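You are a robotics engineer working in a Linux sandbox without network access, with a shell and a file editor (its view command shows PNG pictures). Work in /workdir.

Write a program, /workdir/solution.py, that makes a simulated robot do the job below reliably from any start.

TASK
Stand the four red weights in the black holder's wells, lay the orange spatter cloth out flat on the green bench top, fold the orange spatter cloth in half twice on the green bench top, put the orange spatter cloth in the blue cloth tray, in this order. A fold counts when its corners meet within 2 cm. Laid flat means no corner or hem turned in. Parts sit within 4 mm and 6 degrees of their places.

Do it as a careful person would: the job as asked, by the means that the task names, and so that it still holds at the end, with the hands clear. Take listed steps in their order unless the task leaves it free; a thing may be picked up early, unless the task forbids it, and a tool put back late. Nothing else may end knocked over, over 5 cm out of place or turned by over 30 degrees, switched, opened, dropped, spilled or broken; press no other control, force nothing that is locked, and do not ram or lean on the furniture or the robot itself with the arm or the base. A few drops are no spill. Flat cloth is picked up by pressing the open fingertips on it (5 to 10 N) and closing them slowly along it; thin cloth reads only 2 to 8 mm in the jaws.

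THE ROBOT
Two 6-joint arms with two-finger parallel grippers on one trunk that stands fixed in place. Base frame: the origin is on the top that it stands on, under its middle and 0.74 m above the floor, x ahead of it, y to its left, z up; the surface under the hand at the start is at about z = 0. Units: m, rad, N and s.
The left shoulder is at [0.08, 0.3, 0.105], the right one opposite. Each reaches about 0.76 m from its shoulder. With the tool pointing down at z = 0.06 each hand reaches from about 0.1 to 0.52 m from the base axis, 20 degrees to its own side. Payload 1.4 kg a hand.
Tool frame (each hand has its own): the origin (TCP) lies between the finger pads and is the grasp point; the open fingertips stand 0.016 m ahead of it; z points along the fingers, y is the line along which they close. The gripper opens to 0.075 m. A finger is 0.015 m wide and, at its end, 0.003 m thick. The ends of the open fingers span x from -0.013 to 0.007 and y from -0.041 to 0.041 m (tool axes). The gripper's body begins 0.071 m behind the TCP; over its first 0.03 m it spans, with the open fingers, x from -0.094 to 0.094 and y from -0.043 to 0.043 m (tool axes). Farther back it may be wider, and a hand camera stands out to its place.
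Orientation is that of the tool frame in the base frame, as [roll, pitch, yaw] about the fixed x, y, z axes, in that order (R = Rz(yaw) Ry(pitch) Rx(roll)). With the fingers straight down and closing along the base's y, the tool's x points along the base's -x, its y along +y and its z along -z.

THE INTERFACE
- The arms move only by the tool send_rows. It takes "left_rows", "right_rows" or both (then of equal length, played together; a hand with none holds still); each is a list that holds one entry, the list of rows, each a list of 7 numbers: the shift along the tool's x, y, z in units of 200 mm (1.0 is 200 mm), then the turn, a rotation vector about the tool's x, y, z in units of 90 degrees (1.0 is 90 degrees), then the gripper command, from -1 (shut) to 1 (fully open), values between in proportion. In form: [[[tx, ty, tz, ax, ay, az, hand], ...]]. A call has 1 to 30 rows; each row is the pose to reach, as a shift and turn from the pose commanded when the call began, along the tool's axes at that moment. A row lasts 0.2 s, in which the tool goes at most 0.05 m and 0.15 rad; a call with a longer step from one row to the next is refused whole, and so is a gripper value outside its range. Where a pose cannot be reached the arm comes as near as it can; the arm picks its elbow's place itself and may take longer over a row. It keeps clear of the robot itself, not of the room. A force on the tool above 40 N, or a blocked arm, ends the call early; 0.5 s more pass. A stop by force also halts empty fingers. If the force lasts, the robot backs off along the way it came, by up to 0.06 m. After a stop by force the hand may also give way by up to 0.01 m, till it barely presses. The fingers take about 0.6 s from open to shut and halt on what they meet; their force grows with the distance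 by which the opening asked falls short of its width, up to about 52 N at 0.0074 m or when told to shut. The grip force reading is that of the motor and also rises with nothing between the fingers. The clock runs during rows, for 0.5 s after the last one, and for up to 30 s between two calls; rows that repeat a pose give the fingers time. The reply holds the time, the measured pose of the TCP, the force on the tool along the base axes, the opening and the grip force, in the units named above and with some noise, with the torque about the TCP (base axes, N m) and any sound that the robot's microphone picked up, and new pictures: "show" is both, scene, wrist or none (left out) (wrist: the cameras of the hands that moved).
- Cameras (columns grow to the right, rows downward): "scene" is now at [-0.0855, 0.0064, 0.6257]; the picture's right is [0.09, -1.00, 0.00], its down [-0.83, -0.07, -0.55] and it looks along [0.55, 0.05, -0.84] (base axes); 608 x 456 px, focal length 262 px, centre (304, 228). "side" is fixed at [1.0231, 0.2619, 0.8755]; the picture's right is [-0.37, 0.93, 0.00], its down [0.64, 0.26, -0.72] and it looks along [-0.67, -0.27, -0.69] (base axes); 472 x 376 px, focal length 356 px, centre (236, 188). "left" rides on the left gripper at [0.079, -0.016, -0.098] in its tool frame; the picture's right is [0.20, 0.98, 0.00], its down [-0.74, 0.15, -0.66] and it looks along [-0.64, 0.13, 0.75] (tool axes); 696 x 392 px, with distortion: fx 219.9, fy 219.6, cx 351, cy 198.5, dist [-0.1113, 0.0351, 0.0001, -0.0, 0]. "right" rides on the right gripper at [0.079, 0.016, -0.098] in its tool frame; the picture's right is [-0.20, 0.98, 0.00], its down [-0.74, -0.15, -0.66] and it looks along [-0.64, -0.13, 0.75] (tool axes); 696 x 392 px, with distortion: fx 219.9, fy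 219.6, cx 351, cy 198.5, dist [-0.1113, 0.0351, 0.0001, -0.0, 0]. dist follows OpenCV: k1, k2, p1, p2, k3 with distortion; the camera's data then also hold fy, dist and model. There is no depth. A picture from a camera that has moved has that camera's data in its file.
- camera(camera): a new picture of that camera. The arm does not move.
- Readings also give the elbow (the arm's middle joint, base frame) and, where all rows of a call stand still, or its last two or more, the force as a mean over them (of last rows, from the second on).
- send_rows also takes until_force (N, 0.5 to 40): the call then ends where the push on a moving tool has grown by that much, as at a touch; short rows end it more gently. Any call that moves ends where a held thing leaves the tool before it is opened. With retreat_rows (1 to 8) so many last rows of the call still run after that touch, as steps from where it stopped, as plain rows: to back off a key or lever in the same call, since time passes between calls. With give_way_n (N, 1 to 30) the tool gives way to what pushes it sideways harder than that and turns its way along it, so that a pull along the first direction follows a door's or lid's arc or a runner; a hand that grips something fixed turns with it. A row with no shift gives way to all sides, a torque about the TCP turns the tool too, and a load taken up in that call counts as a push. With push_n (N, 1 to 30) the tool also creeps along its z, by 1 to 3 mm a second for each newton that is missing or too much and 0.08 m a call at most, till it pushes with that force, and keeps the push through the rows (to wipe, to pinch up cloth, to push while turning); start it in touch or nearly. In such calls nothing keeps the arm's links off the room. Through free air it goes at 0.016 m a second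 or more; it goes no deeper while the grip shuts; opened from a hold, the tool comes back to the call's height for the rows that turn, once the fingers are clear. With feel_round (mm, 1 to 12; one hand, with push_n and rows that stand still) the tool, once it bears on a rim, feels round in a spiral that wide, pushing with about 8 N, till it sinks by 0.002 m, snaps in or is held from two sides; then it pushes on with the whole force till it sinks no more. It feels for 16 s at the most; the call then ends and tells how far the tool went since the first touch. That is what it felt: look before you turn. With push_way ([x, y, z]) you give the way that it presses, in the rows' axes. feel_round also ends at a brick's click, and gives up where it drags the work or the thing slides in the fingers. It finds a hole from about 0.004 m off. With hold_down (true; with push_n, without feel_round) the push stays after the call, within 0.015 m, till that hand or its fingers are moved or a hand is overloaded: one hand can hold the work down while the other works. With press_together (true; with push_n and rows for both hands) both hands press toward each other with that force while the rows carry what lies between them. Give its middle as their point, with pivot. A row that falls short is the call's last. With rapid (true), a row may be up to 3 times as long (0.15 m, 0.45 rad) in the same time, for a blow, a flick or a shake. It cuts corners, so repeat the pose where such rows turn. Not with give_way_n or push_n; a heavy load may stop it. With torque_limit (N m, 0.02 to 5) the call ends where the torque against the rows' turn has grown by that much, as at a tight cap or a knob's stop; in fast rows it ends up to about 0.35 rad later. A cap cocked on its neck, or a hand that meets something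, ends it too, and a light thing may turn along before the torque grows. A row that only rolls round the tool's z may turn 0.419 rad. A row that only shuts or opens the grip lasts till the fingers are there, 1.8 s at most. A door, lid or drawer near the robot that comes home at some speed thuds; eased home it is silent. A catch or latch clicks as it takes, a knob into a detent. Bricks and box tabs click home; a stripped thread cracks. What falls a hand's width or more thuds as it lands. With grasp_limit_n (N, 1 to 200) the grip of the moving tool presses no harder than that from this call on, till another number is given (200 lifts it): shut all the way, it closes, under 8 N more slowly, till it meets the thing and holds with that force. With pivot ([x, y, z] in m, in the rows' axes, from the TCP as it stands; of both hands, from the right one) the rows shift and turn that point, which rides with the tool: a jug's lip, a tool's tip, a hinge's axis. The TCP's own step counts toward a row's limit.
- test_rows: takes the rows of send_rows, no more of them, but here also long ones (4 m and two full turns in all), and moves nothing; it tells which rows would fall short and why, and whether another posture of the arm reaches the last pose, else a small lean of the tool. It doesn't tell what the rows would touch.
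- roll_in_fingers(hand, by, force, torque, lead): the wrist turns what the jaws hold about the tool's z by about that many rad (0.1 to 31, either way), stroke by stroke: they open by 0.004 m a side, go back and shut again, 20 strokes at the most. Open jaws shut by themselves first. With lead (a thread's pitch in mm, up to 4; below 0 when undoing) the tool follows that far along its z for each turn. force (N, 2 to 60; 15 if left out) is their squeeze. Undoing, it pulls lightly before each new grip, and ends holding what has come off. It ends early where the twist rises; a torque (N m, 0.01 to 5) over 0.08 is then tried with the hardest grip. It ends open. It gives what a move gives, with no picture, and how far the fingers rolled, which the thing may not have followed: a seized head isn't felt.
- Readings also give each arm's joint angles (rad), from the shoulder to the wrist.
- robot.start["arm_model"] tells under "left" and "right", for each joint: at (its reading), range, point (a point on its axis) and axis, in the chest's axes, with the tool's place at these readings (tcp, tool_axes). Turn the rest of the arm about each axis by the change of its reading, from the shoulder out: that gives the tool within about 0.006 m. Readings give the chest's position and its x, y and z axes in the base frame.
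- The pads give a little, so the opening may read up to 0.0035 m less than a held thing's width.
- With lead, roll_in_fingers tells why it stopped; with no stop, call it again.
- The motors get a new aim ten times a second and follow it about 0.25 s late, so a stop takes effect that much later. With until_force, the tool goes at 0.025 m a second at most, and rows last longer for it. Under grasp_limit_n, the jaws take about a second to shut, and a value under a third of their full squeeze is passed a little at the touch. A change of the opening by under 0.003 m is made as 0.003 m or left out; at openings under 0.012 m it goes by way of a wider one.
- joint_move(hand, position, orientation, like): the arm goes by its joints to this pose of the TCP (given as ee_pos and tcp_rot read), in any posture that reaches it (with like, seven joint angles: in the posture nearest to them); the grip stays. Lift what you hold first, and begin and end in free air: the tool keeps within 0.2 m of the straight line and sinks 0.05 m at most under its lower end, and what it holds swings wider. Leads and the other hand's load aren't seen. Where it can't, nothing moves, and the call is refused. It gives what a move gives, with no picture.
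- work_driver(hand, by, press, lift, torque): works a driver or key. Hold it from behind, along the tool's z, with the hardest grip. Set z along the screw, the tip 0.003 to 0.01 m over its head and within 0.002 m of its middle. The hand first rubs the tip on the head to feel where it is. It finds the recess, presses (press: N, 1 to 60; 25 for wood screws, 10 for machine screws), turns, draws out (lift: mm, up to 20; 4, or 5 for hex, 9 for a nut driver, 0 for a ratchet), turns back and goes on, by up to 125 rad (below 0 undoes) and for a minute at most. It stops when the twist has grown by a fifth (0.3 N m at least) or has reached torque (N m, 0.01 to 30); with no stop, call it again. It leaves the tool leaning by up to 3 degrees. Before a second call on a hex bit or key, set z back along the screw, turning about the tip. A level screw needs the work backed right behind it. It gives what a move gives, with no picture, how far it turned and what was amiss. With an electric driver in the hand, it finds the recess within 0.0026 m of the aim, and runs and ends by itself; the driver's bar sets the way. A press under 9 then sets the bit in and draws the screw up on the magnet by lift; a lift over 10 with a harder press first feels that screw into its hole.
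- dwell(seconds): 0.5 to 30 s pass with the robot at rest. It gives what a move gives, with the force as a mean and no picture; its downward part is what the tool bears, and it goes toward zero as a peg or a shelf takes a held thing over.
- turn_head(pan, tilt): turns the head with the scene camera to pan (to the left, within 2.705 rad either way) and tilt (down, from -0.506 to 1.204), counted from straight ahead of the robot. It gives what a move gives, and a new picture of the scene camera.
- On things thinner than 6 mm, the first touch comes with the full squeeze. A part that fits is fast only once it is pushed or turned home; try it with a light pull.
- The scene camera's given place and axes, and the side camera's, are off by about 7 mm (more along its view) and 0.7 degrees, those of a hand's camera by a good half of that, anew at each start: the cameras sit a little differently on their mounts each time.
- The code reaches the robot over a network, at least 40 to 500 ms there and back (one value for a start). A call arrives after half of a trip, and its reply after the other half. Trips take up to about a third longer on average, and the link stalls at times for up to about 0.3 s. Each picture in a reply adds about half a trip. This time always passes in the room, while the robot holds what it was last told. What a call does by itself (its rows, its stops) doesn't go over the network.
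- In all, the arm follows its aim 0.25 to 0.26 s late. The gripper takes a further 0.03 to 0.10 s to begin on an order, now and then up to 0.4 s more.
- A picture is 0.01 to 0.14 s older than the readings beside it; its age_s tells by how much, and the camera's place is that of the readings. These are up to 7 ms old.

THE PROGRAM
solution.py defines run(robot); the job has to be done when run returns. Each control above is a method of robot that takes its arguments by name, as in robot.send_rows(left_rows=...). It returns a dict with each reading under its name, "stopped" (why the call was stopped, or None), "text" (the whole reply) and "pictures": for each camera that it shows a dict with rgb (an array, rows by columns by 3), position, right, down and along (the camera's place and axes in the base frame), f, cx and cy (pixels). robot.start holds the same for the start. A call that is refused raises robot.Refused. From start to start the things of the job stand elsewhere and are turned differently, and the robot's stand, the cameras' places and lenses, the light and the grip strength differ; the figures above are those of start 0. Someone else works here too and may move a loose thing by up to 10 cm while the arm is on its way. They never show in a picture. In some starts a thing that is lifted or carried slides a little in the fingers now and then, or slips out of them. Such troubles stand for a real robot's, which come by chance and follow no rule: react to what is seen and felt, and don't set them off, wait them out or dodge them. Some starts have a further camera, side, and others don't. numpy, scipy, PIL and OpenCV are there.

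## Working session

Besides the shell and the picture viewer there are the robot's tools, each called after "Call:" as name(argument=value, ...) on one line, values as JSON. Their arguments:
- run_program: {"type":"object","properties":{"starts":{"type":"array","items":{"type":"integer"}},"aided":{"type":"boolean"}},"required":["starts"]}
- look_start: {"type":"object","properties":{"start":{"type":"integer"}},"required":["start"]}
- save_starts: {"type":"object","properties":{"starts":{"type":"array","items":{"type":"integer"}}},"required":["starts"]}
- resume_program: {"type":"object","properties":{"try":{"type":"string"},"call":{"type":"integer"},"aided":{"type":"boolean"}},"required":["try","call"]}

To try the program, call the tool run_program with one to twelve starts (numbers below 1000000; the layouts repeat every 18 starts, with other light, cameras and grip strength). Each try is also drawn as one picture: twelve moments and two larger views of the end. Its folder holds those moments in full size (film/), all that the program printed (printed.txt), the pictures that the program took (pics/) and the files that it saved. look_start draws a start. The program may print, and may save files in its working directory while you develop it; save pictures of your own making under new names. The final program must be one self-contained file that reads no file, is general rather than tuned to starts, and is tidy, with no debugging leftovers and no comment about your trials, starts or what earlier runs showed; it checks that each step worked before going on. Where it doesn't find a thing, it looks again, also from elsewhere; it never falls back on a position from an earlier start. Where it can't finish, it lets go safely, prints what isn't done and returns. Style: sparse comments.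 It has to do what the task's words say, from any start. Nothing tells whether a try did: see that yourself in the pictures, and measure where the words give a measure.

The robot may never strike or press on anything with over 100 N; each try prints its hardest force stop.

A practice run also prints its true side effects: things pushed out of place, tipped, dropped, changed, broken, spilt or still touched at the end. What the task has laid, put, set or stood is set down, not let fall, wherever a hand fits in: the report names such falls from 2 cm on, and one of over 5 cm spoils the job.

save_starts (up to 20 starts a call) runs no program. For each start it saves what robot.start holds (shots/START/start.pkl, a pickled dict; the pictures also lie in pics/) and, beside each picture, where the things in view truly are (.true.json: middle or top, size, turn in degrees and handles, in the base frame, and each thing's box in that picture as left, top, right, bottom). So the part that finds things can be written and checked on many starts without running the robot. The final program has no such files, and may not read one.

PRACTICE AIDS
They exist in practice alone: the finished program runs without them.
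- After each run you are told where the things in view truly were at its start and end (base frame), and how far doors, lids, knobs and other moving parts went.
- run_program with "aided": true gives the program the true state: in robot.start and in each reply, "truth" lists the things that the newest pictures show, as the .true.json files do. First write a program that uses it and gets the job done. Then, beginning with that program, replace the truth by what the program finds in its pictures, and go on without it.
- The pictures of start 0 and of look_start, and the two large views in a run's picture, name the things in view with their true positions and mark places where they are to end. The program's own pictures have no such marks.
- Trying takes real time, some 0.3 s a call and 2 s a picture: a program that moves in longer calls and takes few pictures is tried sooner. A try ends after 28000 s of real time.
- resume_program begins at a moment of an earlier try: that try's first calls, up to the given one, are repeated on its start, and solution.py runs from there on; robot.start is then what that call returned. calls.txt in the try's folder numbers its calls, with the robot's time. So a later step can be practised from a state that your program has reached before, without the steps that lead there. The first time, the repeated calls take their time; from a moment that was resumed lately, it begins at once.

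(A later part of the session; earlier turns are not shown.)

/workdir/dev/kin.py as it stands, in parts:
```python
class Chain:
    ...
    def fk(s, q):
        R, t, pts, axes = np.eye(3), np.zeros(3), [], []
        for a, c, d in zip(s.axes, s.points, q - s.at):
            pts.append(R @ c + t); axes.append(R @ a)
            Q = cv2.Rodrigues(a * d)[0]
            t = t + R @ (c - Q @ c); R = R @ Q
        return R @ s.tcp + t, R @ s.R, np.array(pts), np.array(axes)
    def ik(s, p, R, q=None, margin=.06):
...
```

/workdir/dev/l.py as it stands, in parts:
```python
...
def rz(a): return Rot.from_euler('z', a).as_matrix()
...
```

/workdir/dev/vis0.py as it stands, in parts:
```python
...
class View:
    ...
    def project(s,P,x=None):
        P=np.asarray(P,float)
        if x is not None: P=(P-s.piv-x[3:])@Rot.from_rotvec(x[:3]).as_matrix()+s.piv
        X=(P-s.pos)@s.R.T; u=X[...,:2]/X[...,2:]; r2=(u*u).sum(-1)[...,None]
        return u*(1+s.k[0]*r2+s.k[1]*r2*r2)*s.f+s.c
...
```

```bash
cd /workdir; cat > dev/t6.py <<'E'
from vis0 import *
np.set_printoptions(suppress=True,linewidth=150)
# fingertip pixels in the start pictures: darkest extreme point along the finger
T={'left':[],'right':[]}
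tiles=[]
for st in range(18):
    s=pickle.load(open(f'shots/{st}/start.pkl','rb'))
    for h in T:
        v=View(s['pictures'][h]); p=np.array(s[h+'_ee_pos']); R=Rot.from_euler('xyz',s[h+'_tcp_rot']).as_matrix()
        if st==0: print(h,R.T@(v.pos-p),v.R@R,v.f,v.c)
        u=v.project(p+np.array([[0,-.039,.016],[0,.039,.016]])@R.T)
        if st<9:
          for a in u:
            x,y=np.round(a).astype(int); t=cv2.resize(v.rgb[y-25:y+25,x-25:x+25],None,fx=4,fy=4,interpolation=cv2.INTER_CUBIC); cv2.circle(t,(100,100),3,(255,255,0),-1); tiles.append(t)
    print(st,[ (s['pictures'][h]['f'],s['pictures'][h]['cx'],s['pictures'][h]['cy'],s['pictures'][h]['dist'][:3]) for h in ['left']],end='')
cv2.imwrite('view/a.png',np.hstack([np.vstack(tiles[i*4:i*4+4]) for i in range(9)])[:,:,::-1])
E
python3 dev/t6.py
```

```text
left [ 0.07798621 -0.01593076 -0.09843487] [[ 0.20274605  0.97923045 -0.00132697]
 [-0.74042832  0.15241586 -0.65462608]
 [-0.64082754  0.13370538  0.75595167]] [219.9 219.6] [350.5 198. ]
right [ 0.07815121  0.01629967 -0.09736791] [[-0.2035252   0.97906917 -0.00102353]
 [-0.74073351 -0.15466433 -0.65375287]
 [-0.64022759 -0.13229702  0.75670743]] [219.9 219.6] [350.5 198. ]
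0 [(219.9, 351.0, 198.5, array([-0.1113,  0.0351,  0.0001]))]1 [(219.9, 351.0, 198.5, array([-0.1113,  0.0351,  0.0001]))]2 [(219.9, 351.0, 198.5, array([-0.1113,  0.0351,  0.0001]))]3 [(219.9, 351.0, 198.5, array([-0.1113,  0.0351,  0.0001]))]4 [(219.9, 351.0, 198.5, array([-0.1113,  0.0351,  0.0001]))]5 [(219.9, 351.0, 198.5, array([-0.1113,  0.0351,  0.0001]))]6 [(219.9, 351.0, 198.5, array([-0.1113,  0.0351,  0.0001]))]7 [(219.9, 351.0, 198.5, array([-0.1113,  0.0351,  0.0001]))]8 [(219.9, 351.0, 198.5, array([-0.1113,  0.0351,  0.0001]))]9 [(219.9, 351.0, 198.5, array([-0.1113,  0.0351,  0.0001]))]10 [(219.9, 351.0, 198.5, array([-0.1113,  0.0351,  0.0001]))]11 [(219.9, 351.0, 198.5, array([-0.1113,  0.0351,  0.0001]))]12 [(219.9, 351.0, 198.5, array([-0.1113,  0.0351,  0.0001]))]13 [(219.9, 351.0, 198.5, array([-0.1113,  0.0351,  0.0001]))]14 [(219.9, 351.0, 198.5, array([-0.1113,  0.0351,  0.0001]))]15 [(219.9, 351.0, 198.5, array([-0.1113,  0.0351,  0.0001]))]16 [(219.9, 351.0, 198.5, array([-0.1113,  0.0351,  0.0001]))]17 [(219.9, 351.0, 198.5, array([-0.1113,  0.0351,  0.0001]))]
```

View /workdir/view/a.png

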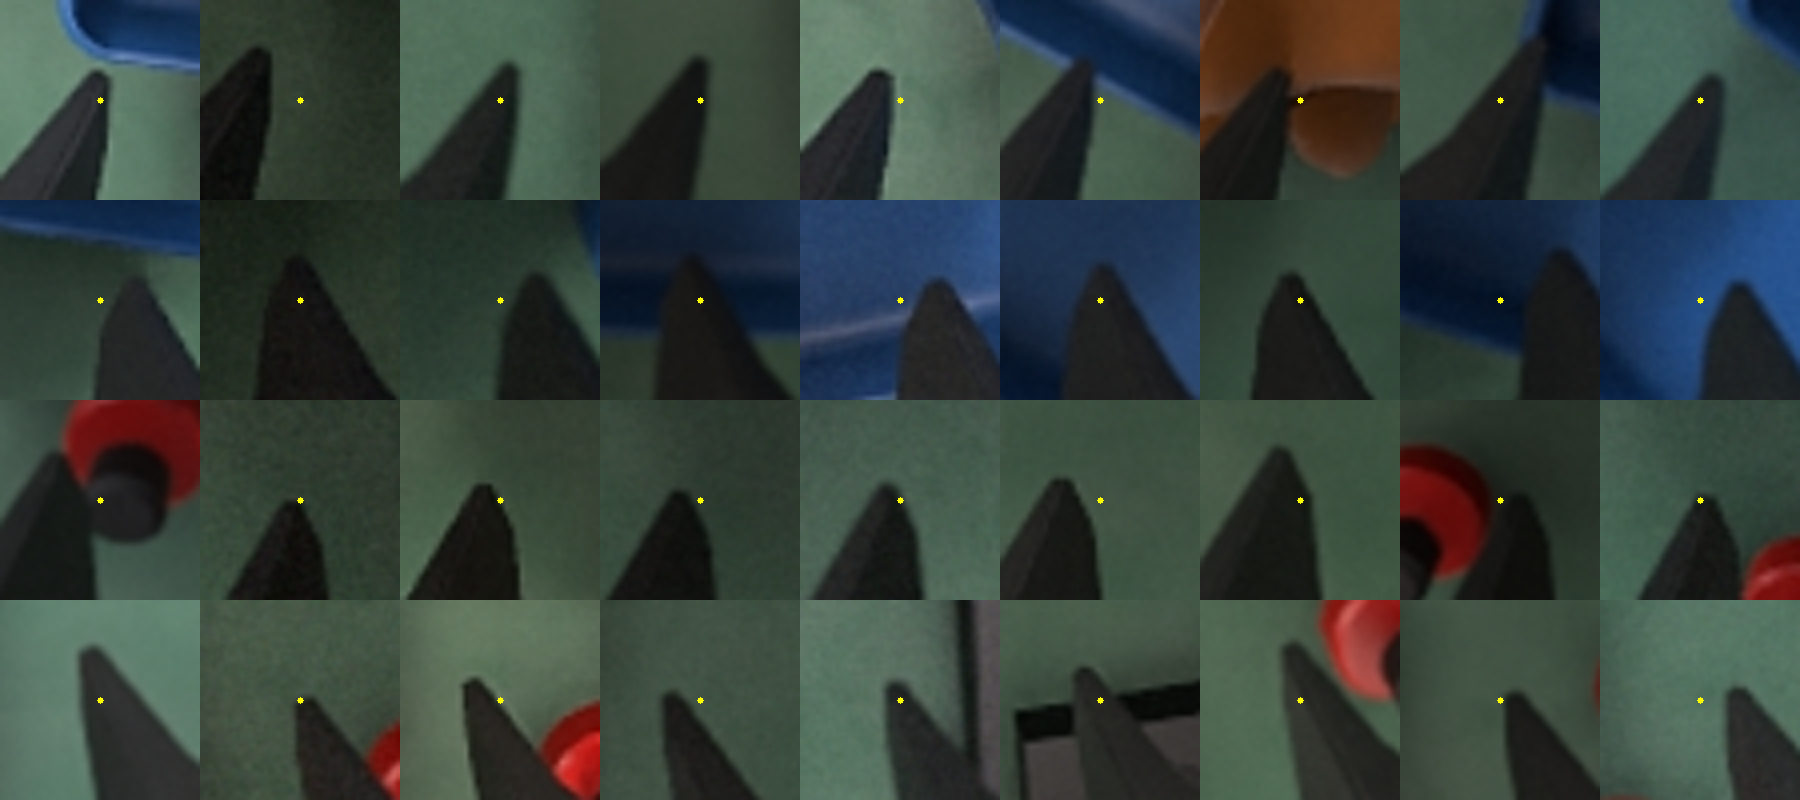

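```bash
cd /workdir; cat > dev/t7.py <<'E'
from vis0 import *
np.set_printoptions(suppress=True,linewidth=170)
for st in (0,7):
    log=pickle.load(open(f'runs/005_start{st}/log.pkl','rb')); s=log[0][1]
    c=Chain(s['arm_model']['right'],np.array(s['chest position'])); qp=None
    for (p,R),r in log[3:]:
        qc=c.ik(p,R); qm=c.ik(np.array(r['right_ee_pos']),Rot.from_euler('xyz',r['right_tcp_rot']).as_matrix(),qc,0)
        if qp is not None: print((qc-qp).round(2),((qc-qm)*1000).round(0))
        qp=qc
out=pickle.load(open('dev/cal.pkl','rb'))
for st,(G,X,RR) in out.items():
    s=pickle.load(open(f'shots/{st}/start.pkl','rb')); c=Chain(s['arm_model']['right'],np.array(s['chest position']))
    A=[];y=[];qp=None
    for r,x in zip(RR,X):
        q=np.array(r['right_joint angles'])[[0,1,3,4,5,6]]
        p,R,pts,ax=c.fk(q)
        J=np.vstack([ax.T,np.cross(ax,p-pts).T])
        M=np.zeros((6,6)); cam=np.array([.079,.016,-.098])
        M[:3,:3]=R; M[3:,:3]=np.cross(R.T,-R@cam).T; M[3:,3:]=R
        tau=np.array([np.cross(pts[4]*.5+p*.5-pts[j],[0,0,-1])@ax[j] for j in range(6)])
        B=np.zeros((6,3)); B[3:]=np.eye(3); B1=np.zeros((6,3)); B1[3:]=rz(q[0])
        A.append(np.hstack([J,M,J*tau,B,B1])); y.append(x)
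    A=np.array(A);y=np.array(y); w=np.array([.2,.2,.2,1,1,1])[None,:,None]/.001
    b=[.05]*6+[.006]*3+[.004]*3
    for name,pr in (('base',b+[1e-9]*6+[.02]*3+[1e-9]*3),('j1',b+[1e-9]*9+[.02]*3),('base+flex',b+[.05]*6+[.02]*3+[1e-9]*3),('j1+flex',b+[.05]*6+[1e-9]*3+[.02]*3)):
        B=(A*w).reshape(-1,24); z=np.linalg.solve(B.T@B+np.diag(1/np.array(pr)**2),B.T@(y*w[:,:,0]).ravel())
        e=y-A@z
        print(st,name,'rms',np.degrees(e[:,:3].std(0)).round(2),(e[:,3:].std(0)*1e3).round(1),'dq',np.degrees(z[:6]).round(1),(z[9:12]*1e3).round(1),'fl',z[13:16].round(3),'b',((z[18:21]+z[21:])*1e3).round(1))
E
python3 dev/t7.py
```

```text
[ 0.01  0.05  0.11 -0.11  0.01  0.01] [  7.  10.  13. -10.  13.  -2.]
[ 0.05  0.22 -0.27  0.05 -0.    0.05] [  5.  18. -25.  14.  10.   9.]
[ 0.03  0.14 -0.21 -0.03 -0.02  0.03] [  4.  18. -18.  -6.  -7.   8.]
[-0.04 -0.32  0.45 -0.47 -0.09 -0.01] [ -5. -19.  23. -23. -14.  -6.]
[ 0.05  0.3  -0.39  0.09  0.02  0.04] [  5.  19. -20.  10.   6.  10.]
[-0.18 -0.73  0.79 -0.03 -0.08 -0.17] [-10.  -4.  14.  11. -18. -15.]
[ 0.38  0.3  -0.32  0.43  0.17  1.04] [  1.  14. -25.  13.   0.  11.]
[ 0.12  0.15 -0.16  0.01  0.    0.72] [  4.  13. -19.   9.   2.  14.]
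[-0.63  0.02 -0.03  0.   -0.   -2.53] [ -3.  14. -17.   8.  -5. -14.]
[ 0.07  0.21 -0.27  0.06  0.   -0.53] [  8.  13. -15.   6.  -5. -11.]
[ 0.19 -0.63  0.68 -0.05 -0.    1.39] [  7. -13.  17.   5.  -3.  16.]
[-0.02 -0.08 -0.51  0.06 -0.15  0.02] [ -4.  -4. -19.   3. -17.  13.]
[-0.01  0.41  0.24 -0.12  0.15 -0.05] [ -2.  12.   6. -10.  16.  -5.]
[-0.    0.06  0.11 -0.11 -0.   -0.  ] [  5.  11.  17. -16.  -1.  10.]
[-0.    0.23 -0.26  0.04  0.   -0.  ] [  4.  17. -19.  16.   0.   8.]
[-0.    0.14 -0.2  -0.04  0.   -0.  ] [  5.  19. -15.  -8.   1.   9.]
[ 0.   -0.32  0.44 -0.47  0.    0.  ] [  4. -19.  16. -21.   1.   8.]
[-0.    0.3  -0.38  0.08 -0.   -0.  ] [  3.  20. -23.  17.   0.   8.]
[ 0.01 -0.78  0.79 -0.01  0.    0.  ] [  5. -10.  18.  12.   1.   9.]
[ 0.29  0.43 -0.42  0.44 -0.    0.99] [  5.  12. -16.  10. -16.  14.]
[ 0.07  0.18 -0.21  0.03  0.    0.67] [  5.  20. -22.  17. -12.  14.]
[-0.63 -0.18  0.21 -0.03 -0.   -2.53] [ -9. -26.  17. -14. -12. -19.]
[ 0.03  0.22 -0.26  0.04  0.   -0.57] [  7.  14. -17.  15.  -9. -16.]
[ 0.38 -0.53  0.54 -0.01  0.    1.58] [  8. -11.  13.  -0.   0.  14.]
[ 0.01 -0.08 -0.51  0.05  0.09 -0.01] [  6.  -3. -25.   1.   8.  -2.]
[-0.16  0.38  0.28 -0.12 -0.09 -0.14] [ -6.  10.  12. -13.  -9. -15.]
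0 base rms [0.15 0.17 0.16] [0.7 0.8 0.6] dq [-0.6 -0.5  0.4 -0.5 -1.8  1.1] [-7.4  2.9  0.2] fl [0. 0. 0.] b [-0.6 -2.8 -4.5]
0 j1 rms [0.15 0.17 0.16] [0.7 0.9 0.6] dq [-0.7 -0.3  0.2 -0.4 -1.8  1. ] [-7.5  2.2  0.5] fl [0. 0. 0.] b [-1.1 -2.  -4.5]
0 base+flex rms [0.16 0.12 0.16] [0.7 0.8 0.5] dq [-0.6 -0.9  0.2 -0.5 -1.9  1. ] [-7.4  2.8  1.9] fl [0.014 0.024 0.026] b [-0.2 -2.8 -3. ]
0 j1+flex rms [0.16 0.11 0.16] [0.7 0.8 0.5] dq [-0.7 -0.4 -0.5 -0.4 -1.8  1. ] [-7.5  2.1  2.4] fl [0.003 0.037 0.024] b [-1.3 -1.9 -2.9]
4 base rms [0.2  0.19 0.14] [0.7 1.1 0.3] dq [-0.9 -0.7  0.5  2.1 -2.3  2.1] [ 1.6  1.5 -4. ] fl [0. 0. 0.] b [ 9.5 -3.6 -7.7]
4 j1 rms [0.2  0.19 0.14] [1.  1.3 0.6] dq [-0.9 -0.6  0.4  2.1 -2.3  2.1] [-0.4  1.1 -4.5] fl [0. 0. 0.] b [ 8.2 -1.4 -8.5]
4 base+flex rms [0.2  0.14 0.14] [0.7 1.1 0.3] dq [-1.  -0.8  0.1  2.1 -2.3  2. ] [ 1.6  1.4 -2. ] fl [0.005 0.028 0.035] b [ 9.3 -3.4 -5.9]
4 j1+flex rms [0.2  0.13 0.14] [1.1 1.3 0.4] dq [-1.  -0.7 -0.4  2.2 -2.3  2. ] [-0.5  1.  -2.3] fl [0.003 0.052 0.017] b [ 7.9 -1.3 -6.8]
7 base rms [0.17 0.26 0.12] [0.5 0.8 0.5] dq [-0.3  0.2 -0.1  5.  -0.7 -0.4] [ 5.4 -1.7 -8.5] fl [0. 0. 0.] b [20.7 -1.2 -7.6]
7 j1 rms [0.15 0.27 0.12] [1.4 1.3 0.7] dq [-0.1 -0.1  0.1  5.2 -0.7 -0.2] [ 1.1 -1.6 -9.9] fl [0. 0. 0.] b [ 18.9  -2.7 -10.2]
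7 base+flex rms [0.17 0.17 0.12] [0.5 0.8 0.5] dq [-0.3  0.3 -0.4  5.  -0.7 -0.4] [ 5.4 -1.7 -5.9] fl [-0.004  0.02   0.067] b [20.1 -1.2 -5.1]
7 j1+flex rms [0.15 0.18 0.12] [1.4 1.3 0.4] dq [-0.1 -0.6 -0.5  5.2 -0.7 -0.2] [ 1.1 -1.6 -7.3] fl [0.015 0.045 0.03 ] b [19.2 -2.6 -7.9]
9 base rms [0.14 0.35 0.18] [1.2 0.6 0.6] dq [-0.6 -0.6  0.4 -0.5 -0.8  0.1] [ 3.2  2.3 -1.8] fl [0. 0. 0.] b [-2.   0.3 -2.4]
9 j1 rms [0.14 0.34 0.18] [1.1 0.6 0.5] dq [-0.6 -0.4  0.2 -0.5 -0.8  0. ] [ 3.5  2.4 -1.5] fl [0. 0. 0.] b [-2.8  0.3 -2.2]
9 base+flex rms [0.14 0.24 0.18] [1.1 0.6 0.6] dq [-0.7 -1.6  0.8 -0.7 -0.8  0. ] [3.4 2.3 0.4] fl [0.033 0.007 0.057] b [-0.7  0.5  0.2]
9 j1+flex rms [0.14 0.24 0.18] [1.2 0.6 0.5] dq [-0.7 -1.2  0.4 -0.7 -0.8  0. ] [3.5 2.4 0.7] fl [0.026 0.013 0.056] b [-1.7  0.4  0.3]
```

```bash
cd /workdir; cat > dev/t8.py <<'E'
from vis0 import *
np.set_printoptions(suppress=True,linewidth=170)
for st in (0,4,7,9):
    log=pickle.load(open(f'runs/005_start{st}/log.pkl','rb')); s=log[0][1]
    c=Chain(s['arm_model']['right'],np.array(s['chest position'])); E=[];T=[]
    for (p,R),r in log[3:]:
        qc=c.ik(p,R); qm=c.ik(np.array(r['right_ee_pos']),Rot.from_euler('xyz',r['right_tcp_rot']).as_matrix(),qc,0)
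        p1,_,pts,ax=c.fk(qm); J=np.vstack([np.cross(ax,p1-pts).T,ax.T])
        E.append(qc-qm); T.append(-J.T@np.r_[r.get('right_mean force',r['right_contact_force']),r['right_wrist_torque']])
    E=np.array(E);T=np.array(T)
    print(st,np.array([np.polyfit(E[:,j],T[:,j],1) for j in range(6)]).T.round(2).tolist(), np.array([np.corrcoef(E[:,j],T[:,j])[0,1] for j in range(6)]).round(2))
out=pickle.load(open('dev/cal.pkl','rb')); tiles=[]
for st,k in ((0,1),(0,11),(7,1)):
    G,X,RR=out[st]; v=View(RR[k]['pictures']['right']); v.piv=np.array(RR[k]['right_ee_pos'])
    g=np.arange(-.08,.08,.00032); P=np.stack(np.broadcast_arrays(G[0]-g[:,None],G[1]-g[None],.016),-1)
    u=v.project(P,X[k]).astype('f4'); t=np.clip(cv2.remap(v.rgb,u,None,cv2.INTER_CUBIC)*2.2,0,255).astype('u1')
    for a in (-1,1):
        for b in (-1,1): cv2.circle(t,(int(250+a*.034/.00032),int(250+b*.034/.00032)),int(.023/.00032),(255,255,0),1)
    tiles.append(t)
log=pickle.load(open('runs/003_start0/log.pkl','rb')); v=View([r for t,r in log if t=='turn_head'][0]['pictures']['scene'])
P=np.stack(np.broadcast_arrays(np.arange(.16,-.1,-.001)[:,None],np.arange(.75,-.75,-.001)[None],0.),-1)
t=cv2.remap(v.rgb,v.project(P).astype('f4'),None,cv2.INTER_CUBIC)[:,:1500]
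for y in (.3,-.3): cv2.rectangle(t,(int(750-y*1000-100),100-36),(int(750-y*1000+100),136),(255,255,0),1)
cv2.circle(t,(750,160),55,(255,255,0),1)
cv2.imwrite('view/a.png',np.vstack([np.hstack(tiles)[:,:1500],t])[:,:,::-1])
E
python3 dev/t8.py
```

```text
0 [[26.47, -28.0, 63.62, -33.56, -2.2, 8.32], [0.03, -0.02, -0.14, -0.3, -0.05, -0.01]] [ 0.8  -0.72  0.96 -0.52 -0.2   0.71]
4 [[26.99, -18.44, 63.48, -24.79, 2.77, 7.89], [-0.04, -0.09, -0.16, -0.22, -0.04, -0.01]] [ 0.89 -0.63  0.93 -0.46  0.15  0.77]
7 [[31.21, -20.31, 62.56, -35.55, -0.87, 6.38], [-0.01, -0.07, -0.1, -0.19, -0.09, 0.03]] [ 0.75 -0.72  0.94 -0.66 -0.06  0.69]
9 [[15.15, -24.05, 64.58, -19.12, 0.51, 5.21], [0.05, -0.04, -0.01, -0.22, -0.07, 0.02]] [ 0.52 -0.77  0.92 -0.37  0.04  0.67]
```

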